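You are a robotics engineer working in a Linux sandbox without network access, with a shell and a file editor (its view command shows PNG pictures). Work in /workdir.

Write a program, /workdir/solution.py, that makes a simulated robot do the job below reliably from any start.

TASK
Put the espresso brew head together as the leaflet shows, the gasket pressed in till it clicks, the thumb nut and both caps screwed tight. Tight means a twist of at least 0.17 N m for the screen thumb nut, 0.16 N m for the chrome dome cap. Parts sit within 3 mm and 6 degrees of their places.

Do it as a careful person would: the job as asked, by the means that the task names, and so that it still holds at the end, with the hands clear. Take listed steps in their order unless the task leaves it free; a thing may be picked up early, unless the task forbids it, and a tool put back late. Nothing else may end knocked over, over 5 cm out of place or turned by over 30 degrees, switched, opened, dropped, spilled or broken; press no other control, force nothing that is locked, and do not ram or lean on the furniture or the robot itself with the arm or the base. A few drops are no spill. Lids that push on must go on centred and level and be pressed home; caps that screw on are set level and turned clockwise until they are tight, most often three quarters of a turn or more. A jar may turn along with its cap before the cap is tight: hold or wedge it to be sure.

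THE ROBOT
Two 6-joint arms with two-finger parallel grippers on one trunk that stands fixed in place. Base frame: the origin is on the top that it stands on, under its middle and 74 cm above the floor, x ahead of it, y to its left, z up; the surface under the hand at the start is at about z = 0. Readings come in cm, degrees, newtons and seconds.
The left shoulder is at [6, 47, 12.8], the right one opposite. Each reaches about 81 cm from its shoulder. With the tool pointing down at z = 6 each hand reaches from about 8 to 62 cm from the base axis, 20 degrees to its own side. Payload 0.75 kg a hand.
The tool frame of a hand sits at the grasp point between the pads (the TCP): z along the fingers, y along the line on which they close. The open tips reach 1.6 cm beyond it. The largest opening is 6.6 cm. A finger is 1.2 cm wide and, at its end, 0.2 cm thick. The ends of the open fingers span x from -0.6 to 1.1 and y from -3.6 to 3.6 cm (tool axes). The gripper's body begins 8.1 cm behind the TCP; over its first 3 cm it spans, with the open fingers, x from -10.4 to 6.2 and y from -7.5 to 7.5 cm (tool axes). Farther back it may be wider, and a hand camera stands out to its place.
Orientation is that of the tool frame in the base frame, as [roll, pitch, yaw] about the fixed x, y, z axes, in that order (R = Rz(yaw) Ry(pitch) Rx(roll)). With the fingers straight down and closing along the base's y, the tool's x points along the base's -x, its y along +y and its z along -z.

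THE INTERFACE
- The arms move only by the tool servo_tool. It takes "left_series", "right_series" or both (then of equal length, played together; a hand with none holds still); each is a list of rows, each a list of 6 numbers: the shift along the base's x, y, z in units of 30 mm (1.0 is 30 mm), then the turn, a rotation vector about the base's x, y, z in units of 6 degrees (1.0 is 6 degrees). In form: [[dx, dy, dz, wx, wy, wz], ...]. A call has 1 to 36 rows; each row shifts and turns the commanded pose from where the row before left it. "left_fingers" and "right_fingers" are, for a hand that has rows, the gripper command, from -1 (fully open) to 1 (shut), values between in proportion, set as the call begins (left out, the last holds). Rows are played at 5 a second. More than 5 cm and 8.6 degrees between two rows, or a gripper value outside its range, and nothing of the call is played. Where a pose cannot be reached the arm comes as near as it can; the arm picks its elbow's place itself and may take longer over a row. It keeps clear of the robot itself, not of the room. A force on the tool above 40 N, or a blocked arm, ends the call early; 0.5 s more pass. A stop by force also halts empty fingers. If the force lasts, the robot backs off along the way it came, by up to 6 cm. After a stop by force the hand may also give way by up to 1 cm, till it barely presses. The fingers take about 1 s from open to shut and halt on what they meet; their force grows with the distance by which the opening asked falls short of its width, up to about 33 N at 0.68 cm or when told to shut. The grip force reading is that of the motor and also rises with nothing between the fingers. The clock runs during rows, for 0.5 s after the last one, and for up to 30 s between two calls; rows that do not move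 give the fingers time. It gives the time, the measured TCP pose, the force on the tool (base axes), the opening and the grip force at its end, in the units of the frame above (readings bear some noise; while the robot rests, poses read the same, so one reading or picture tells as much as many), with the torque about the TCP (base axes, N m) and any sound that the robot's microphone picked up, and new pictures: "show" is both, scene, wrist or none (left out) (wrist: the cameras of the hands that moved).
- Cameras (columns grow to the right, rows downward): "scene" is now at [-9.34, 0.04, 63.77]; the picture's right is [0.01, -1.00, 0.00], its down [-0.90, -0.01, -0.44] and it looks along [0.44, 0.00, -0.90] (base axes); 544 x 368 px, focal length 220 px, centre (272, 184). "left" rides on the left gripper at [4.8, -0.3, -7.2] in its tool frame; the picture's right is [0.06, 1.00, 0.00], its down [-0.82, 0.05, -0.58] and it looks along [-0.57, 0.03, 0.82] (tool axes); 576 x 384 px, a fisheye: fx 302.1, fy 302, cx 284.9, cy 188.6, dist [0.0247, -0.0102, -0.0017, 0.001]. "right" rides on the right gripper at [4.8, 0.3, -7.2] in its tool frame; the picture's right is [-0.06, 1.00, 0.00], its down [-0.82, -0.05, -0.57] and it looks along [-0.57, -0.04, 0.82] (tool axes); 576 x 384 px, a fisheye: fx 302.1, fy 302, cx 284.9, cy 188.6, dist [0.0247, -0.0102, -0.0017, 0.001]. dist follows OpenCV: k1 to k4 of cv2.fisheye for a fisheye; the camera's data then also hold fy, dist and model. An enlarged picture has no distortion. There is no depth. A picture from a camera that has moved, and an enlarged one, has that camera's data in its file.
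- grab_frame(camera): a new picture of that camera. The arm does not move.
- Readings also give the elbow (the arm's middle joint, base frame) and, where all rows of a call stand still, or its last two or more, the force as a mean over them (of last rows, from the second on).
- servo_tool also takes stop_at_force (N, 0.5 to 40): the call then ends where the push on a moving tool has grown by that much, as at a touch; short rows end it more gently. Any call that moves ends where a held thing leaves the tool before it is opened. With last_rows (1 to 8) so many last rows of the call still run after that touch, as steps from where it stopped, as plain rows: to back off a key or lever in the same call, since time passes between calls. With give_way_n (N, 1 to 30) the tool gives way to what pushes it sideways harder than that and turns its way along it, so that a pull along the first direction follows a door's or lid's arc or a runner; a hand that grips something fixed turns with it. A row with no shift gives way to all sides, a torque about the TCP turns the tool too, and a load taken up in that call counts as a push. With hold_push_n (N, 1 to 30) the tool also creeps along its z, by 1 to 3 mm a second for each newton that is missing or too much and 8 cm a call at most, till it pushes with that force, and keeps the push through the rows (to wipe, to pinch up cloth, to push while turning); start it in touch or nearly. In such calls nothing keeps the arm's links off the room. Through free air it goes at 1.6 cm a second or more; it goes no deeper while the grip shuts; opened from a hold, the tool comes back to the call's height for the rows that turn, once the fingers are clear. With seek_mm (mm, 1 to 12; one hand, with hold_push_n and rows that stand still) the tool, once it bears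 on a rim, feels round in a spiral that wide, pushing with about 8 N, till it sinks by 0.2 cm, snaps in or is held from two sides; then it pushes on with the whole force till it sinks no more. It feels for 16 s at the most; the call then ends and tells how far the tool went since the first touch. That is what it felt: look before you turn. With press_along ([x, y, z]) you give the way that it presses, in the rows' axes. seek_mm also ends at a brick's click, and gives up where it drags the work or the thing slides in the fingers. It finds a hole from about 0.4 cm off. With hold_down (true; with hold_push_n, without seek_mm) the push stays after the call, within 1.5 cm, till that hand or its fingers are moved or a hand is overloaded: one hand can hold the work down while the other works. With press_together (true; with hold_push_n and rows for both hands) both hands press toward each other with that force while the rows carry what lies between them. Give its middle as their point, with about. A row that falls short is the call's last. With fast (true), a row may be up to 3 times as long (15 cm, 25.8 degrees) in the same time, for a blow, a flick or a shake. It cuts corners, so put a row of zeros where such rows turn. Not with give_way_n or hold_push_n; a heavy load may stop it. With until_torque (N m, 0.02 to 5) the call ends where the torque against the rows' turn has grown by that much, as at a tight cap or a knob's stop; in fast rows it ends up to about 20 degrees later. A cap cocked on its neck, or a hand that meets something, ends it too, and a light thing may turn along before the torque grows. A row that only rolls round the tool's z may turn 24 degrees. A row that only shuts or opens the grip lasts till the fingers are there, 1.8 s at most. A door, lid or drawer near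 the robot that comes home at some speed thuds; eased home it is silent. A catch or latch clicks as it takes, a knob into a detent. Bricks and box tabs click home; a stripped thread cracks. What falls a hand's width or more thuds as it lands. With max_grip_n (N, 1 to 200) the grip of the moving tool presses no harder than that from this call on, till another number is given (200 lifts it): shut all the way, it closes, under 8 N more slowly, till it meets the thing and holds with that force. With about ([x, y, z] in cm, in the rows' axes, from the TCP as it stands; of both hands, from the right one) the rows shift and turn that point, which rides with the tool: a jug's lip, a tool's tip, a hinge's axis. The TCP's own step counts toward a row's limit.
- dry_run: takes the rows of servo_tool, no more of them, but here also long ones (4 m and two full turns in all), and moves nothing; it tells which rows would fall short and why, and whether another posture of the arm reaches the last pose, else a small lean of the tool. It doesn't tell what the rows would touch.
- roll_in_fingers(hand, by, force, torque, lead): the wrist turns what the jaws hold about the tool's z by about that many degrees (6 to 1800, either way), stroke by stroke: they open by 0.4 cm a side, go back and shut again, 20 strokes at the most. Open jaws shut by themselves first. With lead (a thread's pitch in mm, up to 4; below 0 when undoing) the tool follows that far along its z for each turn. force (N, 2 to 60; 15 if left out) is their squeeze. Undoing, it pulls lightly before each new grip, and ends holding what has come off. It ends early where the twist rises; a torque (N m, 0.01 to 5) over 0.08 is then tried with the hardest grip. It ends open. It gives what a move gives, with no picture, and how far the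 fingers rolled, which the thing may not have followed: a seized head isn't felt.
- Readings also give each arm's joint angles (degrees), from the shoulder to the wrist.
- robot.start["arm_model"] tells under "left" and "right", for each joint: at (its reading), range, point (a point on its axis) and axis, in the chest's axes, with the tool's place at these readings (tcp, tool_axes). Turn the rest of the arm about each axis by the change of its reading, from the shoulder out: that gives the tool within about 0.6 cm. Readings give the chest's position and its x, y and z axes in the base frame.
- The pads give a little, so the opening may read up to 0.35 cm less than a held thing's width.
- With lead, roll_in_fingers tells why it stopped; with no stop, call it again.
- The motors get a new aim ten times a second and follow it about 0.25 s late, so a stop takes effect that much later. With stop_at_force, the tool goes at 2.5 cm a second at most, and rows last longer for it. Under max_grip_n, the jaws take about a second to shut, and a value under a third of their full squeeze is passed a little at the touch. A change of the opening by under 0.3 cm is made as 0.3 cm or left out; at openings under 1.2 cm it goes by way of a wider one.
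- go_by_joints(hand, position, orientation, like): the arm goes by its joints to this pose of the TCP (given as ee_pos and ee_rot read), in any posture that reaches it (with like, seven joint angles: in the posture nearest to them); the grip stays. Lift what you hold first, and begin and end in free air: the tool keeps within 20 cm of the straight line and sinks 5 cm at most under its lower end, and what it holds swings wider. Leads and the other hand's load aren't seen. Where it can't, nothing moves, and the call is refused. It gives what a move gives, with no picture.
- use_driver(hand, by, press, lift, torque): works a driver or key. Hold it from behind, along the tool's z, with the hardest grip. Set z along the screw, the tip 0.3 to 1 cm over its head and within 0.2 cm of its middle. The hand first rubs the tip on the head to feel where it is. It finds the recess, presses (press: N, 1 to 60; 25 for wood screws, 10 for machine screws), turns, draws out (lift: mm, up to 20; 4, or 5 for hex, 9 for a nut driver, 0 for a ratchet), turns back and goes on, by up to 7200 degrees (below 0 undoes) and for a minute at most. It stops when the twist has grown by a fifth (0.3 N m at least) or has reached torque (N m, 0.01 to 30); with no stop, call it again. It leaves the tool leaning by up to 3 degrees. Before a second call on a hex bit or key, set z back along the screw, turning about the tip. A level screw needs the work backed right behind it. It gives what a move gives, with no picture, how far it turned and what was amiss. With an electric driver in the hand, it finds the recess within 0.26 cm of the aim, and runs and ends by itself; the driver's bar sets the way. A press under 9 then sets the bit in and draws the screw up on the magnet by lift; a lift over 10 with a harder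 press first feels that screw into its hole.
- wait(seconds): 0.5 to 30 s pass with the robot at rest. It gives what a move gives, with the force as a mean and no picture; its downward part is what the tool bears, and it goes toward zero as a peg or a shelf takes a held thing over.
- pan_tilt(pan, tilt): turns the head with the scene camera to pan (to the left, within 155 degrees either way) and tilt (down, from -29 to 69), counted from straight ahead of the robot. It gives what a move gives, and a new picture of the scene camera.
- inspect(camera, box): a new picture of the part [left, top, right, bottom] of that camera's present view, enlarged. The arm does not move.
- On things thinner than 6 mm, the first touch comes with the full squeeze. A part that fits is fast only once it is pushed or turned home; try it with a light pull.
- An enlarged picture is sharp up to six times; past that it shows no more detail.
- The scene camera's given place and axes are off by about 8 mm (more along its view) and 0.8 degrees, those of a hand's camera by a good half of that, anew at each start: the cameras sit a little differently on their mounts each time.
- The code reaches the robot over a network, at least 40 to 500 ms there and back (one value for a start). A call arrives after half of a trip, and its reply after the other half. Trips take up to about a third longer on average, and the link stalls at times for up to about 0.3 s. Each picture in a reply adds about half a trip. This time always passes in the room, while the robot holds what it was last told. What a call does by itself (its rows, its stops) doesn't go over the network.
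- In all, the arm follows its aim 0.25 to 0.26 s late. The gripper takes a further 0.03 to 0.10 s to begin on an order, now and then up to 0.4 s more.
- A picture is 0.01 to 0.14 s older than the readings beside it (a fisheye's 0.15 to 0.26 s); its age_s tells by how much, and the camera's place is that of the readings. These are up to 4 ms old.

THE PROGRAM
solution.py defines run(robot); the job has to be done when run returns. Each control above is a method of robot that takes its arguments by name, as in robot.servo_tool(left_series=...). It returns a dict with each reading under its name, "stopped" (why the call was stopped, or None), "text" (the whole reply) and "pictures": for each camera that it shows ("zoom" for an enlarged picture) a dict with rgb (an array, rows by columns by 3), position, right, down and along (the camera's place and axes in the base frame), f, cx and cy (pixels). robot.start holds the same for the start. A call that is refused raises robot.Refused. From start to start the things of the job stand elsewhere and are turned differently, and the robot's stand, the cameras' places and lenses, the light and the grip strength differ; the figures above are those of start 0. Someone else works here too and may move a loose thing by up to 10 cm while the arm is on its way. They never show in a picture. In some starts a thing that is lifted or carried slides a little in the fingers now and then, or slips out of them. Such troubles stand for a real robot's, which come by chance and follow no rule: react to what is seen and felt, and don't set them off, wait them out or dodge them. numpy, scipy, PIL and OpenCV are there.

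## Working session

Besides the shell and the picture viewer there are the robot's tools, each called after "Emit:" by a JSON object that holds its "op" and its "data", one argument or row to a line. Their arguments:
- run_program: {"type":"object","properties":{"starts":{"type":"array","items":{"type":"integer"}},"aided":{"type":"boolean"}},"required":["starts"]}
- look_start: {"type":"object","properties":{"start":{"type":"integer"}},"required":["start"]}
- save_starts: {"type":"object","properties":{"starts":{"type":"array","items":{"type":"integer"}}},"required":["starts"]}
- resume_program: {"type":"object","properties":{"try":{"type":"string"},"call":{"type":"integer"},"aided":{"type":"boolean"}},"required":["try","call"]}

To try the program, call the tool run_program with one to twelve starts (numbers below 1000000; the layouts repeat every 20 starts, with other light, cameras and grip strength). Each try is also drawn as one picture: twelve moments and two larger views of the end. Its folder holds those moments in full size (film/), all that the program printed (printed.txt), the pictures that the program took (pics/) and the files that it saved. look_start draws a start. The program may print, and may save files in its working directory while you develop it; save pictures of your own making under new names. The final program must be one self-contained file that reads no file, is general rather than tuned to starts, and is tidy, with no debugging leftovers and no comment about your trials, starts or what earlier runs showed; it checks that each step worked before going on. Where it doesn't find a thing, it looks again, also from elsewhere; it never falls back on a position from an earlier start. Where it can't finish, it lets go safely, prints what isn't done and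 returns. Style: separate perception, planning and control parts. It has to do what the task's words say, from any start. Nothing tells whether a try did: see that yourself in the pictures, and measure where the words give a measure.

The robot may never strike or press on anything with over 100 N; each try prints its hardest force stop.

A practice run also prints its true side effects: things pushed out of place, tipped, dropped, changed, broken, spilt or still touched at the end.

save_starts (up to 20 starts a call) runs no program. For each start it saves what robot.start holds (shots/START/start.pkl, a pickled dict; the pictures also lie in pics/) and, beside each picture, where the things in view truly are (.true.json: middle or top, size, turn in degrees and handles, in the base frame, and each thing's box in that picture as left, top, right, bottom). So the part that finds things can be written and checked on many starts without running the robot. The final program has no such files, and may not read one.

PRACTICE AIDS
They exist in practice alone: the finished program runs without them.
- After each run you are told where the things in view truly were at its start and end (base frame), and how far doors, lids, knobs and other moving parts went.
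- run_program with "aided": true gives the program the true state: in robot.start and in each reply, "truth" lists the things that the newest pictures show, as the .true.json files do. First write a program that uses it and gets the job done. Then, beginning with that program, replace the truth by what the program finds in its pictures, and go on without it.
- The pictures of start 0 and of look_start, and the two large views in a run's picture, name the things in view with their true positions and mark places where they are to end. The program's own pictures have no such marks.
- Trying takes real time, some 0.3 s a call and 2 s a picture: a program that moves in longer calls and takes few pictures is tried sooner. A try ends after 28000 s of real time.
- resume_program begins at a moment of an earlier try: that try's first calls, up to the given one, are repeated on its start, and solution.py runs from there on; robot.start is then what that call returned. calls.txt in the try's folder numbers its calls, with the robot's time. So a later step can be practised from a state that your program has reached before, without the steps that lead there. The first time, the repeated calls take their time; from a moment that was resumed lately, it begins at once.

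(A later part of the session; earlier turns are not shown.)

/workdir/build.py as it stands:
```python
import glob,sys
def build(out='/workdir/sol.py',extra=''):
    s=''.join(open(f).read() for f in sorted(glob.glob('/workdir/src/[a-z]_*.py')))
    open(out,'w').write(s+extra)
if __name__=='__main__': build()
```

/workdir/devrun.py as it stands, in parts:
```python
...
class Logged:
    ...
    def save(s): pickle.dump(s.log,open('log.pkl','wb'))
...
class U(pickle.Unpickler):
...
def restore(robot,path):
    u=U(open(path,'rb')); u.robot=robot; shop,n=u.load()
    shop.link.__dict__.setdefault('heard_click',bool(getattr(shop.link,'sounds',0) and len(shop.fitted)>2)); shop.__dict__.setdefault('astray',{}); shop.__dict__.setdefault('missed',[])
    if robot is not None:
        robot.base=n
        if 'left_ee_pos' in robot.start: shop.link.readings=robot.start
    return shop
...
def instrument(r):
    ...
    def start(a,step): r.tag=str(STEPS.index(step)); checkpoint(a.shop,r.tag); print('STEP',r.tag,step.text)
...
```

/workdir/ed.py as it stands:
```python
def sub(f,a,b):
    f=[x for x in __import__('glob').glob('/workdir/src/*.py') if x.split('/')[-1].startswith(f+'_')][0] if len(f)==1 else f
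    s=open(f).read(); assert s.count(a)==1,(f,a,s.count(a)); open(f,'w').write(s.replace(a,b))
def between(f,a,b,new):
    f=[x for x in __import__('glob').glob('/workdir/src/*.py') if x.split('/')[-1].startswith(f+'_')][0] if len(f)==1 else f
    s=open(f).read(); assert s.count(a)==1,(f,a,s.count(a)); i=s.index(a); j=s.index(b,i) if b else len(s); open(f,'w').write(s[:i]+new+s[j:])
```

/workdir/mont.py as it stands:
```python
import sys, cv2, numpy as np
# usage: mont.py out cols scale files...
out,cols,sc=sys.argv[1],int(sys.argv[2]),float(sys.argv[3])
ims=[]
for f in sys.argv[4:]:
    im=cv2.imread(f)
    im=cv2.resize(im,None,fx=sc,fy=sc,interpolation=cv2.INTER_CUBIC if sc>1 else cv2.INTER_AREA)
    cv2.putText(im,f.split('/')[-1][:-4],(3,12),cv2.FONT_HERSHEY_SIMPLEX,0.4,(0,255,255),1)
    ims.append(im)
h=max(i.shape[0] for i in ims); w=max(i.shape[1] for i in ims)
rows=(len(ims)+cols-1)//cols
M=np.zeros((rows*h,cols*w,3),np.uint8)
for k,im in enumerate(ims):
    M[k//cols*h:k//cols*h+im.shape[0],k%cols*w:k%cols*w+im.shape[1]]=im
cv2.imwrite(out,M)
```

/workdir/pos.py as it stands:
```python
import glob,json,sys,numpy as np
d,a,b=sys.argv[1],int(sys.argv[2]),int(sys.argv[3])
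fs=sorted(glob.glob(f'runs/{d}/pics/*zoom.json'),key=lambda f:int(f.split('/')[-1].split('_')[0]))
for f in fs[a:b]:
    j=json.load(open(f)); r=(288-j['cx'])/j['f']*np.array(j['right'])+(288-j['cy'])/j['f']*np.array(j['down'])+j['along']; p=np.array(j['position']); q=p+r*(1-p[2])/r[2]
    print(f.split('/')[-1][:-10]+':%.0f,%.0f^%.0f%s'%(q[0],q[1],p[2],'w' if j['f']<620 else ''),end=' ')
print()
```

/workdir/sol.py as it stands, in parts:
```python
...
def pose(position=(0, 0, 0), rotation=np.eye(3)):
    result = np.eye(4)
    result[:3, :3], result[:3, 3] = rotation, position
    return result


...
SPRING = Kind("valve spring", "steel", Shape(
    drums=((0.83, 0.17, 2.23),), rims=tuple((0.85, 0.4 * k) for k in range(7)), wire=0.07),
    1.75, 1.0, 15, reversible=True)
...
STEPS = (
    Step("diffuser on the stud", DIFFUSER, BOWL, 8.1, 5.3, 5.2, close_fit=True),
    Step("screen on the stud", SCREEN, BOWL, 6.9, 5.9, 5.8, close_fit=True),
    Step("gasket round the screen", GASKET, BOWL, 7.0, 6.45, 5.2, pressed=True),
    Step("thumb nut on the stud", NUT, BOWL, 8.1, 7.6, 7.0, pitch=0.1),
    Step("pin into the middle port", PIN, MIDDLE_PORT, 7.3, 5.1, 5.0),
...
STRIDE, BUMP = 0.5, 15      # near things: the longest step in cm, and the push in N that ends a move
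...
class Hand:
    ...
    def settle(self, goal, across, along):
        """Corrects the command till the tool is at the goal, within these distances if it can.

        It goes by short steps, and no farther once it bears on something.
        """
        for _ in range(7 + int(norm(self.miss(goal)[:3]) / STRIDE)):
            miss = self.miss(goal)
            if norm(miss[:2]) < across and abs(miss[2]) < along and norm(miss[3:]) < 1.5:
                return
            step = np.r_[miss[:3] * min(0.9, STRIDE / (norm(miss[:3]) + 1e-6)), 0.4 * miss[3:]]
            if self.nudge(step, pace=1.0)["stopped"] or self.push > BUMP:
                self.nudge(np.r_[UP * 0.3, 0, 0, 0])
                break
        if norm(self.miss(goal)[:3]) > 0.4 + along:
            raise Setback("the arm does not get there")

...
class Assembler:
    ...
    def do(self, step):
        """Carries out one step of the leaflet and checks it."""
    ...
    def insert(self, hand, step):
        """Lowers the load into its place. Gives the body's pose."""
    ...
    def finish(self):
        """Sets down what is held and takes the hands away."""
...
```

View /tmp/m.png

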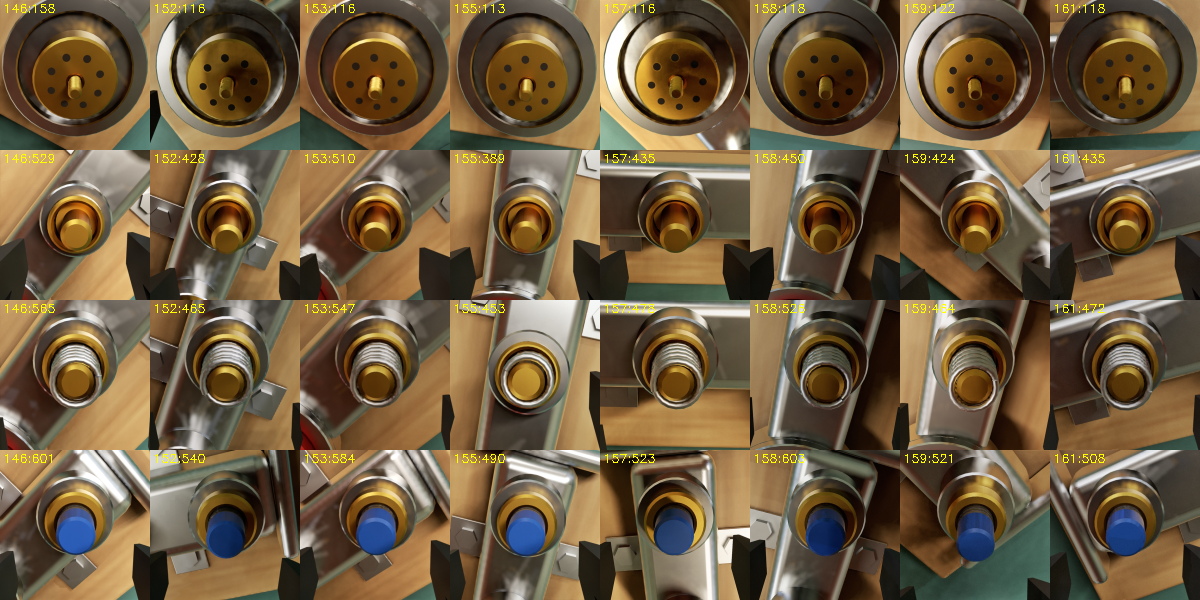

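```bash
cd /workdir && python3 pos.py 079_start157 16 200; echo; python3 pos.py 077_start144 16 200; cat > solution.py <<'EOF'
import sys; sys.path.insert(0,'/workdir')
from devrun import *
def run(robot):
    r=Logged(robot); instrument(r)
    try:
        shop=restore(r,'/workdir/tmp/ck146.pkl'); shop.at_work=shop.hands[1]
        for h in shop.hands: h.command=h.reading
        shop.astray[SPRING]=pose((11.5,-20,0))
        a=Assembler(shop); a.do(STEPS[5]); a.finish(); print('dev done')
    except Exception: print('CRASH',traceback.format_exc())
    finally: r.save()
EOF
```

```text
078:8,18^16w 079:8,17^16 082:7,17^11 090:7,17^9 094:23,0^20 095:22,6^20w 115:22,7^19w 116:22,4^19 122:30,22^16w 123:30,21^16 126:29,21^11 132:29,21^9 135:23,0^20 136:22,6^20w 151:22,7^19w 152:22,4^19 158:49,31^16w 159:48,34^16 164:47,34^11 169:47,34^10 173:19,0^21 174:24,6^21w 189:22,6^20w 210:21,7^17w 211:22,4^17 216:11,28^16w 217:11,27^16 222:10,27^11 227:10,27^9 230:23,-0^20 231:22,6^20w 248:24,9^17 257:24,9^18 267:24,9^18 277:24,8^19 290:24,8^18 302:24,8^18 313:24,8^18 325:24,8^18 350:22,7^20w 351:22,3^20 359:26,-17^16w 360:27,-15^16 363:27,-15^14 375:27,-15^12 379:30,8^23 380:27,2^23w 392:22,-8^15 407:20,-12^16w 408:21,-10^16 411:21,-10^14 417:21,-10^12 420:29,8^23 421:27,2^23w 434:27,1^20w 435:28,5^20 441:31,-24^16w 442:32,-23^16 445:32,-22^12 451:32,-22^10 454:30,8^22 455:27,2^22w 477:27,2^22w 478:29,5^22 483:17,-45^17w 484:19,-45^17 487:20,-45^14 494:20,-45^12 499:28,1^23 500:34,-2^23w 522:35,-2^21w 523:30,-0^22 530:42,-28^16w 531:43,-27^16 534:44,-27^13 541:44,-27^10 544:30,9^21 545:27,1^21w 571:23,-1^18 580:23,-0^20 591:24,-1^19 604:24,-0^19 621:27,1^21w 622:27,6^21 628:37,-18^16w 629:36,-18^16 632:36,-18^13 639:35,-18^10 642:36,5^22 643:32,-1^22w 670:28,-3^19 679:28,-3^19 690:28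,-3^20 699:29,-3^19 713:32,-2^20w 714:32,2^20 

080:38,23^15w 082:37,24^15 085:37,24^11 092:37,24^9 096:32,-10^20 097:29,-6^20w 110:17,5^12 131:17,4^16w 132:17,6^16 135:17,6^12 142:17,6^10 145:31,-2^20 146:29,-7^20w 170:29,-7^19w 171:30,-4^19 179:22,24^16w 180:23,24^16 185:23,25^10 190:23,25^9 194:32,-10^20 195:29,-7^20w 209:29,-6^18w 210:30,-7^18 215:28,14^16w 217:26,12^16 221:26,12^11 226:26,12^10w 230:33,-10^21w 231:28,-3^21w 251:29,-6^19w 280:28,-5^18w 281:29,-6^18 289:13,-3^16w 290:11,-2^16 294:11,-2^11 301:11,-2^10 304:32,-1^21 305:29,-7^21w 322:26,-9^18 331:26,-9^19 341:26,-9^19 351:26,-9^19 361:26,-9^18 371:26,-9^18 381:26,-9^18 394:26,-9^18 410:28,-7^21w 411:29,-4^21 418:47,-33^16w 419:49,-34^16 422:49,-34^13 428:49,-34^11 431:32,-9^23 432:29,-14^23w 448:29,-15^21w 449:30,-12^21 454:41,-31^16w 455:42,-31^16 458:42,-30^12 464:42,-30^10 467:32,-9^22 468:29,-14^22w 484:28,-15^21w 485:30,-12^21 490:12,-28^16w 491:12,-27^16 494:12,-26^14 501:12,-26^12 504:32,-15^23 505:29,-20^23w 520:28,-21^21w 521:30,-18^21 526:34,-41^16w 527:35,-40^16 531:36,-40^13 538:36,-40^10 541:32,-8^22 542:29,-15^22w 564:25,-17^19 576:25,-16^19 589:25,-16^19 604:26,-16^19 619:29,-15^21w 620:28,-12^21 625:42,-11^16w 626:40,-10^16 629:40,-10^13 642:40,-10^10 645:33,-15^22 646:29,-21^22w 668:25,-22^19 679:25,-22^20 691:25,-22^20 701:25,-22^20 714:29,-21^21w 715:28,-17^21 
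```

Emit:
{"op": "resume_program", "data": {
  "try": "077_start146",
  "call": 706
}}

```text
start 146: the program ran to its end; ended at 1529 s after 120 calls; force stops 0; side effects: none; picture: runs/080_start146/film.png
truly, at the start (base frame, cm): brew head body middle [31.7, -7.0, 4.1], turned -163.0 degrees; brass diffuser middle [15.1, 15.0, 0.8], turned 171.0 degrees; shower screen middle [42.8, 29.3, 0.6], turned 96.0 degrees; brass valve pin middle [17.8, -40.6, 2.0], turned -107.0 degrees; valve spring middle [13.8, -25.6, 1.2], turned 176.0 degrees; blue jet filter middle [23.2, -41.3, 2.0], turned -85.0 degrees; group gasket middle [29.2, 9.6, 0.8], turned -57.0 degrees; screen thumb nut middle [32.3, 21.7, 0.7], turned 98.0 degrees; chrome dome cap middle [37.8, -32.9, 1.7], turned 132.0 degrees; chrome dome cap middle [10.0, -2.4, 1.7], turned -20.0 degrees; leaflet middle [58.7, -11.2, 13.3], turned -87.0 degrees
truly, at the end (base frame, cm): brew head body middle [31.6, -7.5, 4.1], turned -165.0 degrees; brass diffuser middle [37.0, -6.1, 6.0], turned 67.0 degrees; shower screen middle [37.0, -6.1, 6.4], turned -1.0 degrees; brass valve pin middle [29.5, -8.1, 7.0], turned -84.0 degrees; valve spring middle [29.5, -8.0, 7.8], turned 129.0 degrees; blue jet filter middle [23.2, -41.3, 2.0], turned -85.0 degrees; group gasket middle [37.0, -6.1, 6.0], turned -122.0 degrees; screen thumb nut middle [37.0, -6.1, 7.7], turned 3.0 degrees; chrome dome cap middle [37.8, -32.9, 1.7], turned 132.0 degrees; chrome dome cap middle [10.0, -2.4, 1.7], turned -20.0 degrees
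== CK 5 call 706 t 1310.3 cpu 1
STEP 5 spring over the pin
  721 suspects False [[11.0, -21.0], [24.0, -43.0], [10.0, -2.0]]
  737 examine [ 11.09 -20.74   1.1 ] 1.46 [ 11.1  -20.89   0.28] tilt 91 yaw 110  cpu 13
  737 TRACKED valve spring [ 11.1  -20.89   0.85] tilt 90 yaw 110
 739 grab right valve spring cost 2.4 width 1.7 -> posture 0 stance [  25.27   77.13    1.75 -147.23   30.27   19.49] cpu 19
  743 stray 0.50 [ 11.33 -21.25   0.78] tilt 89 yaw -71 
  746 stray 0.47 [ 11.21 -21.35   1.02] tilt 90 yaw -72 
 751 grabbed None gap 1.61
   !! call 753 play<follow<travel<put_down ['stopped in row 4 (right hand): the held thing left the tool; the commanded pose is now the measured one']
   setback in put_down : the valve spring has gone astray
Setback: the valve spring has gone astray.
  768 suspects False [[11.0, -22.0], [-14.0, -11.0], [5.0, 1.0]]
  784 examine [ 10.96 -21.5    1.1 ] 1.89 [ 11.03 -21.71   0.87] tilt 1 yaw -179  cpu 33
  784 TRACKED valve spring [ 11.03 -21.71   1.2 ] tilt 0 yaw 45
 785 take right valve spring [ 11.03 -21.71   0.  ]  twist 0 lean 0 cost 0.0
  790 part 0.53 [ 10.98 -21.79  -0.  ] 
  793 part 0.65 [ 11.03 -21.79  -0.01] 
  799 load 0.59 gap 1.62 top [ 0.34 -0.02  0.55] axis [-0.6 -0.3] foot [ 11.05 -21.98  -0.01] 
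  802 load 0.65 gap 1.62 top [ 0.33 -0.01  0.45] axis [-0.2 -0.2] foot [29.34 -7.06 11.65] 
  803 body [0.91 0.79] [106, 933] [31.49 -7.33 -0.07] yaw -165.3 tilt 0.2 
  819 lowered left 0.76 miss [-0.03  0.02] push 4.7
  823 body [0.99 0.75] [123, 935] [31.47 -7.34 -0.07] yaw -165.3 tilt 0.1 
  824 onbody 0.66 [0.14 0.05 0.08] at 6.60 tilt 0.4 
dev done
```

```bash
cd /workdir && cp sol.py solution.py
```

```text
(no output)
```

```bash
cd /workdir && sed -n '74,104p' runs/077_start144/calls.txt | awk '{printf "%s:%s:%s ",$1,$2,substr($4,1,3)} END{print ""}'; cat > solution.py <<'EOF'
def run(robot):
    print('\n'.join(l for l in robot.start['text'].split('\n') if not l.startswith(('right','chest','head'))))
    print(robot.start.get('stopped'))
    raise SystemExit(1)
EOF
```

```text
74:126.7:dry 75:131.8:ser 76:132.1:ins 77:132.5:ins 78:134.0:ser 79:135.1:ser 80:136.2:ser 81:137.4:ser 82:138.5:ser 83:139.7:ser 84:140.8:ser 85:142.2:ser 86:142.8:dry 87:143.2:dry 88:146.8:ser 89:147.0:ins 90:148.5:ser 91:149.7:ser 92:151.2:ser 93:152.7:ser 94:154.3:ser 95:155.8:ser 96:157.0:ser 97:159.5:ser 98:161.3:ser 99:162.8:ser 100:167.6:dry 101:173.7:ser 102:174.3:dry 103:174.9:dry 104:181.6:ser 
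```

Emit:
{"op": "resume_program", "data": {
  "try": "077_start144",
  "call": 84
}}

```text
start 144: the program crashed; ended at 141 s after 0 calls; force stops 0; side effects: brew diffuser is still touched; brew diffuser does not stay where it was left; picture: runs/081_start144/film.png
truly, at the start (base frame, cm): brew head body middle [28.8, -11.0, 4.1], turned -90.0 degrees; brass diffuser middle [38.2, 23.6, 0.8], turned -8.0 degrees; shower screen middle [22.6, 23.8, 0.6], turned -63.0 degrees; brass valve pin middle [48.0, -33.7, 2.0], turned 158.0 degrees; valve spring middle [41.9, -30.5, 1.2], turned 25.0 degrees; blue jet filter middle [12.0, -26.3, 2.0], turned 121.0 degrees; group gasket middle [27.3, 11.8, 0.8], turned 114.0 degrees; screen thumb nut middle [10.8, -0.5, 0.7], turned -118.0 degrees; chrome dome cap middle [40.7, -9.0, 1.7], turned 116.0 degrees; chrome dome cap middle [35.8, -40.5, 1.7], turned -115.0 degrees; leaflet middle [58.9, -4.5, 13.3], turned -103.0 degrees
truly, at the end (base frame, cm): brew head body middle [28.8, -11.0, 4.1], turned -90.0 degrees; brass diffuser middle [28.8, -5.6, 9.7], turned -54.0 degrees; shower screen middle [22.6, 23.8, 0.6], turned -63.0 degrees; brass valve pin middle [48.0, -33.7, 2.0], turned 158.0 degrees; valve spring middle [41.9, -30.5, 1.2], turned 25.0 degrees; blue jet filter middle [12.0, -26.3, 2.0], turned 121.0 degrees; group gasket middle [27.3, 11.8, 0.8], turned 114.0 degrees; screen thumb nut middle [10.8, -0.5, 0.7], turned -118.0 degrees; chrome dome cap middle [40.7, -9.0, 1.7], turned 116.0 degrees; chrome dome cap middle [35.8, -40.5, 1.7], turned -115.0 degrees; leaflet middle [58.9, -4.5, 13.3], turned -103.0 degrees
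time_s: 140.8
left_ee_pos: [28.62, -5.8, 11.3]
left_ee_rot: [-179.7, 6.1, 115.2]
left_contact_force: [0.8, -2.9, 1.1]
left_torque: [0.09, 0.04, 0.02]
left_finger_gap: 3.92
left_gripper_force: 23.1
left_joint angles: [66.8, 44.8, 0.0, 42.9, 0.1, 86.3, 2.0]
left_elbow: [15.99, 23.7, 29.89]
left joints allow a turn about the tool's z of: [170.0, -170.0]
None
```

```bash
cd /workdir && cp sol.py solution.py; P=runs/077_start144/pics; python3 mont.py /tmp/m.png 4 0.5 $(for n in 092 096 097 110; do ls $P/${n}_*zoom.png; done)
```

```text
(no output)
```

View /tmp/m.png

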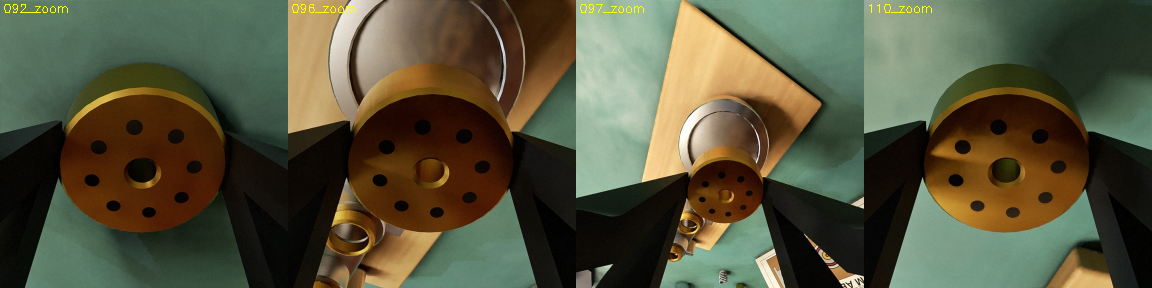

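```bash
cd /workdir && cat > solution.py <<'EOF'
def run(robot):
    print('\n'.join(l for l in robot.start['text'].split('\n') if not l.startswith(('right','chest','head'))))
    print(robot.start.get('stopped'))
    raise SystemExit(1)
EOF
```

```text
(no output)
```

Emit:
{"op": "resume_program", "data": {
  "try": "077_start144",
  "call": 85
}}

```text
start 144: the program crashed; ended at 142 s after 0 calls; force stops 0; side effects: brew diffuser is still touched; picture: runs/082_start144/film.png
truly, at the start (base frame, cm): brew head body middle [28.8, -11.0, 4.1], turned -90.0 degrees; brass diffuser middle [38.2, 23.6, 0.8], turned -8.0 degrees; shower screen middle [22.6, 23.8, 0.6], turned -63.0 degrees; brass valve pin middle [48.0, -33.7, 2.0], turned 158.0 degrees; valve spring middle [41.9, -30.5, 1.2], turned 25.0 degrees; blue jet filter middle [12.0, -26.3, 2.0], turned 121.0 degrees; group gasket middle [27.3, 11.8, 0.8], turned 114.0 degrees; screen thumb nut middle [10.8, -0.5, 0.7], turned -118.0 degrees; chrome dome cap middle [40.7, -9.0, 1.7], turned 116.0 degrees; chrome dome cap middle [35.8, -40.5, 1.7], turned -115.0 degrees; leaflet middle [58.9, -4.5, 13.3], turned -103.0 degrees
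truly, at the end (base frame, cm): brew head body middle [28.8, -11.0, 4.1], turned -90.0 degrees; brass diffuser middle [28.8, -5.4, 8.7], turned -54.0 degrees; shower screen middle [22.6, 23.8, 0.6], turned -63.0 degrees; brass valve pin middle [48.0, -33.7, 2.0], turned 158.0 degrees; valve spring middle [41.9, -30.5, 1.2], turned 25.0 degrees; blue jet filter middle [12.0, -26.3, 2.0], turned 121.0 degrees; group gasket middle [27.3, 11.8, 0.8], turned 114.0 degrees; screen thumb nut middle [10.8, -0.5, 0.7], turned -118.0 degrees; chrome dome cap middle [40.7, -9.0, 1.7], turned 116.0 degrees; chrome dome cap middle [35.8, -40.5, 1.7], turned -115.0 degrees; leaflet middle [58.9, -4.5, 13.3], turned -103.0 degrees
time_s: 142.2
left_ee_pos: [28.67, -5.63, 10.31]
left_ee_rot: [-179.8, 5.6, 115.5]
left_contact_force: [0.4, -3.1, -1.1]
left_torque: [-0.1, -0.01, 0.02]
left_finger_gap: 3.92
left_gripper_force: 23.1
left_joint angles: [66.7, 44.8, 0.0, 44.7, -0.1, 85.0, 2.2]
left_elbow: [15.99, 23.7, 29.89]
left joints allow a turn about the tool's z of: [170.0, -170.0]
None
```

```bash
cd /workdir && cp sol.py solution.py
```

```text
(no output)
```

```bash
cd /workdir && cat > /tmp/e.py <<'EOF'
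from ed import *
sub('h','''        It goes by short steps, and no farther once it bears on something.
        """
        for _ in range(7 + int(norm(self.miss(goal)[:3]) / STRIDE)):
            miss = self.miss(goal)
            if norm(miss[:2]) < across and abs(miss[2]) < along and norm(miss[3:]) < 1.5:
                return
''','''        It goes by short steps, and no farther once it bears on something. Some steps are kept
        in reserve, as a joint that sticks may give way all at once.
        """
        steps, limit = 7 + int(norm(self.miss(goal)[:3]) / STRIDE), 0.4 + along
        for count in range(steps + 3):
            miss = self.miss(goal)
            exact = norm(miss[:2]) < across and abs(miss[2]) < along and norm(miss[3:]) < 1.5
            if exact or (count >= steps and norm(miss[:3]) < limit):
                return
''')
sub('h','''        if norm(self.miss(goal)[:3]) > 0.4 + along:
''','''        if norm(self.miss(goal)[:3]) > limit:
''')
EOF
python3 /tmp/e.py && awk 'length>110 {print FILENAME": "FNR}' src/*.py; python3 tmp/lint.py | grep -v 'unused local'; python3 build.py && cp sol.py solution.py && cp -r src tmp/bk/src_083; python3 -c "import solution"
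```

```text
(no output)
```

Emit:
{"op": "run_program", "data": {
  "starts": [162,163,164,165,166,167,168,169,170,171,172,173]
}}

```text
start 162: the program ran to its end; ended at 1221 s after 667 calls; force stops 0; side effects: none; picture: runs/083_start162/film.png
truly, at the start (base frame, cm): brew head body middle [29.2, -5.3, 4.1], turned -132.0 degrees; brass diffuser middle [9.8, 10.2, 0.8], turned 113.0 degrees; shower screen middle [27.1, 21.5, 0.6], turned -47.0 degrees; brass valve pin middle [20.7, -41.0, 2.0], turned -132.0 degrees; valve spring middle [13.1, -25.6, 1.2], turned -179.0 degrees; blue jet filter middle [13.4, -18.4, 2.0], turned 157.0 degrees; group gasket middle [34.4, 32.2, 0.8], turned 67.0 degrees; screen thumb nut middle [15.4, 21.2, 0.7], turned 10.0 degrees; chrome dome cap middle [30.0, -26.9, 1.7], turned 52.0 degrees; chrome dome cap middle [8.1, -31.3, 1.7], turned 15.0 degrees; leaflet middle [59.0, -5.9, 13.3], turned -97.0 degrees
truly, at the end (base frame, cm): brew head body middle [29.1, -5.0, 4.1], turned -130.0 degrees; brass diffuser middle [32.6, -0.7, 6.0], turned 88.0 degrees; shower screen middle [32.6, -0.8, 6.4], turned -57.0 degrees; group gasket middle [32.6, -0.8, 6.0], turned 78.0 degrees; screen thumb nut middle [32.6, -0.8, 7.7], turned 34.0 degrees; chrome dome cap middle [27.7, -6.7, 8.3], turned 79.0 degrees; chrome dome cap middle [23.9, -11.1, 8.3], turned -76.0 degrees
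The brew head is put together.

start 163: the program ran to its end; ended at 1129 s after 657 calls; force stops 0; side effects: none; picture: runs/083_start163/film.png
truly, at the start (base frame, cm): brew head body middle [23.5, -1.2, 4.1], turned 24.0 degrees; brass diffuser middle [44.9, 22.2, 0.8], turned -90.0 degrees; shower screen middle [23.0, 29.9, 0.6], turned -40.0 degrees; brass valve pin middle [47.9, -28.8, 2.0], turned -157.0 degrees; valve spring middle [41.2, -19.4, 1.2], turned -130.0 degrees; blue jet filter middle [47.6, -10.7, 2.0], turned -165.0 degrees; group gasket middle [35.8, 28.6, 0.8], turned -96.0 degrees; screen thumb nut middle [37.1, 17.3, 0.7], turned 180.0 degrees; chrome dome cap middle [30.1, -39.8, 1.7], turned -47.0 degrees; chrome dome cap middle [19.7, -21.8, 1.7], turned 76.0 degrees; leaflet middle [63.3, -9.9, 13.3], turned -91.0 degrees
truly, at the end (base frame, cm): brew head body middle [23.1, -0.7, 4.1], turned 20.0 degrees; brass diffuser middle [18.0, -2.6, 6.0], turned -138.0 degrees; shower screen middle [17.9, -2.6, 6.4], turned -75.0 degrees; brass valve pin middle [25.2, 0.0, 7.0], turned 126.0 degrees; valve spring middle [25.1, 0.0, 7.8], turned -149.0 degrees; group gasket middle [17.9, -2.6, 6.0], turned -147.0 degrees; screen thumb nut middle [17.9, -2.6, 7.7], turned 105.0 degrees; chrome dome cap middle [30.6, 2.0, 8.3], turned 8.0 degrees; chrome dome cap middle [25.2, 0.0, 8.3], turned 83.0 degrees
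Setback: the thumb nut is not where it was seen.
The brew head is put together.

start 164: the program ran to its end; ended at 1333 s after 650 calls; force stops 0; side effects: none; picture: runs/083_start164/film.png
truly, at the start (base frame, cm): brew head body middle [28.8, -11.0, 4.1], turned -90.0 degrees; brass diffuser middle [38.2, 23.6, 0.8], turned -8.0 degrees; shower screen middle [22.6, 23.8, 0.6], turned -63.0 degrees; brass valve pin middle [48.0, -33.7, 2.0], turned 158.0 degrees; valve spring middle [41.9, -30.5, 1.2], turned 25.0 degrees; blue jet filter middle [12.0, -26.3, 2.0], turned 121.0 degrees; group gasket middle [27.3, 11.8, 0.8], turned 114.0 degrees; screen thumb nut middle [10.8, -0.5, 0.7], turned -118.0 degrees; chrome dome cap middle [40.7, -9.0, 1.7], turned 116.0 degrees; chrome dome cap middle [35.8, -40.5, 1.7], turned -115.0 degrees; leaflet middle [58.9, -4.5, 13.3], turned -103.0 degrees
truly, at the end (base frame, cm): brew head body middle [28.7, -11.1, 4.1], turned -89.0 degrees; brass diffuser middle [28.7, -5.6, 6.0], turned -54.0 degrees; shower screen middle [28.7, -5.6, 6.4], turned -58.0 degrees; brass valve pin middle [28.7, -13.2, 7.0], turned -89.0 degrees; valve spring middle [28.8, -13.2, 7.8], turned 88.0 degrees; blue jet filter middle [28.8, -19.0, 7.0], turned 157.0 degrees; group gasket middle [28.6, -5.6, 6.0], turned -180.0 degrees; screen thumb nut middle [28.6, -5.6, 7.7], turned 150.0 degrees; chrome dome cap middle [28.8, -19.1, 8.3], turned -19.0 degrees; chrome dome cap middle [28.7, -13.3, 8.3], turned -73.0 degrees
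Setback: the dome cap has gone astray.
The brew head is put together.

start 165: the program ran to its end; ended at 1435 s after 727 calls; force stops 0; side effects: none; picture: runs/083_start165/film.png
truly, at the start (base frame, cm): brew head body middle [42.4, 0.9, 4.1], turned -91.0 degrees; brass diffuser middle [38.2, 29.3, 0.8], turned 82.0 degrees; shower screen middle [20.1, 35.2, 0.6], turned -149.0 degrees; brass valve pin middle [39.0, -36.6, 2.0], turned 63.0 degrees; valve spring middle [12.5, -35.9, 1.2], turned -20.0 degrees; blue jet filter middle [22.4, -16.1, 2.0], turned -85.0 degrees; group gasket middle [23.8, 21.1, 0.8], turned 71.0 degrees; screen thumb nut middle [59.9, 15.8, 0.7], turned -101.0 degrees; chrome dome cap middle [26.7, -10.2, 1.7], turned 116.0 degrees; chrome dome cap middle [44.1, -17.4, 1.7], turned 5.0 degrees; leaflet middle [66.4, -12.3, 13.3], turned -75.0 degrees
truly, at the end (base frame, cm): brew head body middle [41.9, 0.5, 4.1], turned -92.0 degrees; brass diffuser middle [42.1, 6.0, 6.0], turned 61.0 degrees; shower screen middle [42.2, 6.0, 6.4], turned -142.0 degrees; brass valve pin middle [41.9, -1.7, 7.0], turned 96.0 degrees; blue jet filter middle [41.6, -7.5, 7.0], turned -100.0 degrees; group gasket middle [42.1, 6.0, 6.0], turned 136.0 degrees; screen thumb nut middle [42.1, 6.0, 7.7], turned 78.0 degrees; chrome dome cap middle [41.8, -1.7, 8.3], turned 104.0 degrees; chrome dome cap middle [41.6, -7.5, 8.3], turned 5.0 degrees
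The brew head is put together.

start 166: the program ran to its end; ended at 1256 s after 723 calls; force stops 0; side effects: none; picture: runs/083_start166/film.png
truly, at the start (base frame, cm): brew head body middle [31.7, -7.0, 4.1], turned -163.0 degrees; brass diffuser middle [15.1, 15.0, 0.8], turned 171.0 degrees; shower screen middle [42.8, 29.3, 0.6], turned 96.0 degrees; brass valve pin middle [17.8, -40.6, 2.0], turned -107.0 degrees; valve spring middle [13.8, -25.6, 1.2], turned 176.0 degrees; blue jet filter middle [23.2, -41.3, 2.0], turned -85.0 degrees; group gasket middle [29.2, 9.6, 0.8], turned -57.0 degrees; screen thumb nut middle [32.3, 21.7, 0.7], turned 98.0 degrees; chrome dome cap middle [37.8, -32.9, 1.7], turned 132.0 degrees; chrome dome cap middle [10.0, -2.4, 1.7], turned -20.0 degrees; leaflet middle [58.7, -11.2, 13.3], turned -87.0 degrees
truly, at the end (base frame, cm): brew head body middle [31.6, -7.6, 4.1], turned -166.0 degrees; brass diffuser middle [37.0, -6.2, 6.0], turned 114.0 degrees; shower screen middle [36.9, -6.3, 6.4], turned 14.0 degrees; group gasket middle [36.9, -6.3, 6.0], turned -180.0 degrees; screen thumb nut middle [36.9, -6.3, 7.7], turned 31.0 degrees; chrome dome cap middle [29.5, -8.2, 8.3], turned 165.0 degrees; chrome dome cap middle [23.8, -9.6, 8.3], turned -85.0 degrees
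The brew head is put together.

start 167: the program ran to its end; ended at 1591 s after 781 calls; force stops 0; side effects: none; picture: runs/083_start167/film.png
truly, at the start (base frame, cm): brew head body middle [33.6, -6.9, 4.1], turned 96.0 degrees; brass diffuser middle [15.1, 22.7, 0.8], turned 6.0 degrees; shower screen middle [36.0, 42.9, 0.6], turned 163.0 degrees; brass valve pin middle [15.1, -20.5, 2.0], turned -22.0 degrees; valve spring middle [32.1, -23.3, 1.2], turned -82.0 degrees; blue jet filter middle [16.9, -9.3, 2.0], turned -18.0 degrees; group gasket middle [33.7, 34.6, 0.8], turned -45.0 degrees; screen thumb nut middle [28.8, 20.5, 0.7], turned 131.0 degrees; chrome dome cap middle [15.9, -32.4, 1.7], turned -94.0 degrees; chrome dome cap middle [17.8, 3.4, 1.7], turned -34.0 degrees; leaflet middle [60.5, 10.3, 13.3], turned -90.0 degrees
truly, at the end (base frame, cm): brew head body middle [33.6, -6.9, 4.1], turned 96.0 degrees; brass diffuser middle [34.1, -12.4, 6.0], turned -54.0 degrees; shower screen middle [34.1, -12.4, 6.4], turned 60.0 degrees; brass valve pin middle [33.3, -4.7, 7.0], turned -37.0 degrees; valve spring middle [33.4, -4.7, 7.8], turned -98.0 degrees; blue jet filter middle [32.7, 1.1, 7.0], turned 108.0 degrees; group gasket middle [34.1, -12.4, 6.0], turned 155.0 degrees; screen thumb nut middle [34.1, -12.4, 7.7], turned 67.0 degrees; chrome dome cap middle [33.3, -4.7, 8.3], turned -105.0 degrees; chrome dome cap middle [32.8, 1.1, 8.3], turned -2.0 degrees
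The brew head is put together.

start 168: the program ran to its end; ended at 1433 s after 706 calls; force stops 0; side effects: none; picture: runs/083_start168/film.png
truly, at the start (base frame, cm): brew head body middle [36.7, -13.2, 4.1], turned 86.0 degrees; brass diffuser middle [20.0, 9.8, 0.8], turned 34.0 degrees; shower screen middle [41.8, 25.0, 0.6], turned 131.0 degrees; brass valve pin middle [27.2, -40.8, 2.0], turned -176.0 degrees; valve spring middle [19.1, -12.2, 1.2], turned -105.0 degrees; blue jet filter middle [27.7, -29.2, 2.0], turned 49.0 degrees; group gasket middle [35.0, 11.0, 0.8], turned 164.0 degrees; screen thumb nut middle [10.2, 10.7, 0.7], turned 29.0 degrees; chrome dome cap middle [21.7, -5.4, 1.7], turned -129.0 degrees; chrome dome cap middle [28.8, -46.5, 1.7], turned 1.0 degrees; leaflet middle [57.6, -15.6, 13.3], turned -85.0 degrees
truly, at the end (base frame, cm): brew head body middle [36.6, -13.2, 4.1], turned 86.0 degrees; brass diffuser middle [36.2, -18.7, 6.0], turned -149.0 degrees; shower screen middle [36.2, -18.7, 6.4], turned 67.0 degrees; valve spring middle [36.8, -11.0, 7.8], turned -125.0 degrees; blue jet filter middle [37.2, -5.3, 7.0], turned 79.0 degrees; group gasket middle [36.2, -18.7, 6.0], turned 120.0 degrees; screen thumb nut middle [36.2, -18.7, 7.7], turned -33.0 degrees; chrome dome cap middle [37.2, -5.3, 8.3], turned -115.0 degrees; chrome dome cap middle [36.8, -11.0, 8.3], turned 51.0 degrees
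The brew head is put together.

start 169: the program ran to its end; ended at 1906 s after 1083 calls; force stops 0; side effects: none; picture: runs/083_start169/film.png
truly, at the start (base frame, cm): brew head body middle [33.2, 1.8, 4.1], turned 2.0 degrees; brass diffuser middle [17.2, 21.2, 0.8], turned -33.0 degrees; shower screen middle [25.2, 25.4, 0.6], turned -83.0 degrees; brass valve pin middle [28.5, -9.4, 2.0], turned 37.0 degrees; valve spring middle [42.0, -10.3, 1.2], turned 39.0 degrees; blue jet filter middle [40.9, -32.7, 2.0], turned 130.0 degrees; group gasket middle [13.6, 1.3, 0.8], turned -156.0 degrees; screen thumb nut middle [39.7, 22.5, 0.7], turned -98.0 degrees; chrome dome cap middle [30.1, -31.4, 1.7], turned -54.0 degrees; chrome dome cap middle [45.9, -20.4, 1.7], turned -36.0 degrees; leaflet middle [61.5, 5.6, 13.3], turned -95.0 degrees
truly, at the end (base frame, cm): brew head body middle [33.0, 3.1, 4.1], turned 4.0 degrees; brass diffuser middle [27.6, 2.6, 6.0], turned -28.0 degrees; shower screen middle [27.5, 2.7, 6.4], turned -79.0 degrees; brass valve pin middle [35.2, 3.2, 7.0], turned 42.0 degrees; valve spring middle [35.2, 3.2, 7.8], turned 63.0 degrees; blue jet filter middle [41.0, 3.6, 7.0], turned 162.0 degrees; group gasket middle [27.6, 2.7, 6.0], turned -83.0 degrees; screen thumb nut middle [27.6, 2.7, 7.7], turned -79.0 degrees; chrome dome cap middle [35.2, 3.2, 8.3], turned -20.0 degrees; chrome dome cap middle [41.0, 3.6, 8.4], turned 32.0 degrees
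Setback: the dome cap could not be gripped on its thread.
Setback: the dome cap could not be gripped on its thread.
Setback: the dome cap could not be gripped on its thread.
Setback: the dome cap could not be gripped on its thread.
Setback: the dome cap could not be gripped on its thread.
Setback: the dome cap could not be gripped on its thread.
Setback: the dome cap could not be gripped on its thread.
Setback: the dome cap could not be gripped on its thread.
Setback: the dome cap could not be gripped on its thread.
Stopped at 'cap on the end port': too many attempts failed.
Not done: cap on the end port

start 170: the program ran to its end; ended at 1317 s after 644 calls; force stops 0; side effects: none; picture: runs/083_start170/film.png
truly, at the start (base frame, cm): brew head body middle [22.6, 2.8, 4.1], turned -103.0 degrees; brass diffuser middle [22.6, 26.2, 0.8], turned -162.0 degrees; shower screen middle [15.1, 24.4, 0.6], turned -108.0 degrees; brass valve pin middle [28.7, -34.2, 2.0], turned 132.0 degrees; valve spring middle [27.6, -24.9, 1.2], turned -178.0 degrees; blue jet filter middle [32.8, -15.2, 2.0], turned 18.0 degrees; group gasket middle [41.6, 39.8, 0.8], turned -68.0 degrees; screen thumb nut middle [45.3, -2.4, 0.7], turned 58.0 degrees; chrome dome cap middle [42.7, -36.9, 1.7], turned 42.0 degrees; chrome dome cap middle [5.6, -21.8, 1.7], turned 85.0 degrees; leaflet middle [60.9, 9.5, 13.3], turned -86.0 degrees
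truly, at the end (base frame, cm): brew head body middle [22.6, 2.9, 4.1], turned -103.0 degrees; brass diffuser middle [23.8, 8.3, 6.0], turned -175.0 degrees; shower screen middle [23.8, 8.2, 6.4], turned -105.0 degrees; brass valve pin middle [22.1, 0.7, 7.0], turned 174.0 degrees; valve spring middle [22.1, 0.7, 7.8], turned -92.0 degrees; blue jet filter middle [20.8, -5.0, 7.0], turned 39.0 degrees; group gasket middle [23.8, 8.2, 6.0], turned 125.0 degrees; screen thumb nut middle [23.8, 8.2, 7.7], turned 36.0 degrees; chrome dome cap middle [22.1, 0.7, 8.3], turned 102.0 degrees; chrome dome cap middle [20.8, -4.9, 8.3], turned 162.0 degrees
Setback: the group gasket is not where it was seen.
The brew head is put together.

start 171: the program ran to its end; ended at 1219 s after 616 calls; force stops 0; side effects: none; picture: runs/083_start171/film.png
truly, at the start (base frame, cm): brew head body middle [27.8, -0.7, 4.1], turned -2.0 degrees; brass diffuser middle [5.8, 21.6, 0.8], turned 27.0 degrees; shower screen middle [33.6, 32.6, 0.6], turned 30.0 degrees; brass valve pin middle [3.8, -14.7, 2.0], turned 13.0 degrees; valve spring middle [33.5, -44.2, 1.2], turned 122.0 degrees; blue jet filter middle [37.5, -13.9, 2.0], turned 141.0 degrees; group gasket middle [27.3, 12.7, 0.8], turned -135.0 degrees; screen thumb nut middle [11.5, 4.5, 0.7], turned 24.0 degrees; chrome dome cap middle [13.4, -21.5, 1.7], turned 108.0 degrees; chrome dome cap middle [32.9, -29.3, 1.7], turned -153.0 degrees; leaflet middle [57.5, -5.9, 13.3], turned -93.0 degrees
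truly, at the end (base frame, cm): brew head body middle [27.6, -0.1, 4.1], turned -6.0 degrees; shower screen middle [22.1, 0.5, 6.4], turned -16.0 degrees; blue jet filter middle [35.5, -0.9, 7.0], turned 152.0 degrees; group gasket middle [22.1, 0.5, 6.0], turned 89.0 degrees; screen thumb nut middle [22.1, 0.5, 7.7], turned 16.0 degrees; chrome dome cap middle [29.7, -0.3, 8.3], turned 98.0 degrees; chrome dome cap middle [35.5, -0.9, 8.3], turned -126.0 degrees
The brew head is put together.

start 172: the program ran to its end; ended at 1345 s after 739 calls; force stops 0; side effects: none; picture: runs/083_start172/film.png
truly, at the start (base frame, cm): brew head body middle [22.2, 2.1, 4.1], turned 47.0 degrees; brass diffuser middle [30.8, 22.1, 0.8], turned 86.0 degrees; shower screen middle [34.0, 32.1, 0.6], turned 54.0 degrees; brass valve pin middle [41.3, -7.7, 2.0], turned -166.0 degrees; valve spring middle [11.7, -32.2, 1.2], turned 6.0 degrees; blue jet filter middle [15.6, -15.0, 2.0], turned 109.0 degrees; group gasket middle [7.8, 25.6, 0.8], turned -73.0 degrees; screen thumb nut middle [42.3, 3.1, 0.7], turned 24.0 degrees; chrome dome cap middle [32.8, -31.5, 1.7], turned -135.0 degrees; chrome dome cap middle [38.3, -17.3, 1.7], turned 66.0 degrees; leaflet middle [58.2, -4.6, 13.3], turned -81.0 degrees
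truly, at the end (base frame, cm): brew head body middle [22.0, 2.5, 4.1], turned 46.0 degrees; brass diffuser middle [18.2, -1.5, 6.0], turned 69.0 degrees; shower screen middle [18.2, -1.5, 6.4], turned 5.0 degrees; brass valve pin middle [23.5, 4.0, 7.0], turned 125.0 degrees; blue jet filter middle [27.5, 8.3, 7.0], turned 91.0 degrees; group gasket middle [18.2, -1.5, 6.0], turned -67.0 degrees; screen thumb nut middle [18.2, -1.5, 7.7], turned -23.0 degrees; chrome dome cap middle [27.5, 8.2, 8.3], turned -93.0 degrees; chrome dome cap middle [23.5, 4.0, 8.3], turned 34.0 degrees
The brew head is put together.

start 173: the program ran to its end; ended at 1102 s after 663 calls; force stops 0; side effects: none; picture: runs/083_start173/film.png
truly, at the start (base frame, cm): brew head body middle [27.2, -17.6, 4.1], turned -174.0 degrees; brass diffuser middle [22.0, 5.7, 0.8], turned 26.0 degrees; shower screen middle [35.0, -5.1, 0.6], turned 19.0 degrees; brass valve pin middle [27.1, -44.0, 2.0], turned 141.0 degrees; valve spring middle [1.1, -27.6, 1.2], turned 56.0 degrees; blue jet filter middle [30.7, -29.9, 2.0], turned -179.0 degrees; group gasket middle [25.7, 21.0, 0.8], turned -123.0 degrees; screen thumb nut middle [6.2, 23.5, 0.7], turned 28.0 degrees; chrome dome cap middle [18.8, -0.6, 1.7], turned -20.0 degrees; chrome dome cap middle [25.0, -34.2, 1.7], turned -65.0 degrees; leaflet middle [54.3, -14.4, 13.3], turned -95.0 degrees
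truly, at the end (base frame, cm): brew head body middle [27.2, -17.8, 4.1], turned -175.0 degrees; brass diffuser middle [32.7, -17.2, 6.0], turned 1.0 degrees; shower screen middle [32.7, -17.2, 6.4], turned 10.0 degrees; brass valve pin middle [25.0, -18.0, 7.0], turned -173.0 degrees; blue jet filter middle [19.2, -18.5, 7.0], turned -149.0 degrees; group gasket middle [32.7, -17.2, 6.0], turned 178.0 degrees; screen thumb nut middle [32.7, -17.2, 7.7], turned -38.0 degrees; chrome dome cap middle [19.2, -18.5, 8.3], turned 3.0 degrees; chrome dome cap middle [25.0, -18.0, 8.3], turned -63.0 degrees
The brew head is put together.
```

```bash
cd /workdir; cmp sol.py solution.py && echo same; python3 pos.py 083_start169 68 125; ls runs/083_start169/pics | grep -c zoom.png
```

```text
same
435:42,-11^9 438:39,8^20 439:36,4^20w 456:36,3^20w 457:37,4^20 462:41,-32^14w 463:41,-33^14 466:41,-33^12 472:41,-33^10 475:46,8^20 476:43,5^20w 493:43,4^19w 494:43,4^19 499:30,-33^16w 500:31,-32^16 504:31,-32^13 511:30,-32^10 515:15,0^13 536:15,0^16w 537:15,-1^16 540:15,-1^13 550:14,-1^10 553:39,-4^21 554:36,2^21w 574:37,7^18 589:37,6^19 599:37,6^19 612:37,6^19 628:36,3^21w 629:37,0^21 636:47,-19^15w 637:46,-20^15 640:46,-20^12 648:46,-20^10 653:16,-4^13 670:15,-4^15w 671:15,-5^15 674:14,-5^12 681:14,-6^9 684:47,-5^21 685:42,2^21w 704:48,2^17 713:46,4^18 725:44,3^20 736:44,2^20 745:44,4^20 761:42,4^21w 764:35,-1^34w 768:42,4^21w 771:35,-0^33w 775:42,3^21w 778:35,0^33w 783:42,4^24w 784:43,1^24 789:42,2^25w 795:44,3^25w 796:39,3^25 
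226
```

Emit:
{"op": "save_starts", "data": {
  "starts": [169]
}}

```text
shots/169: start.pkl, pics/000_scene.true.json, pics/000_right.true.json, pics/000_left.true.json
```

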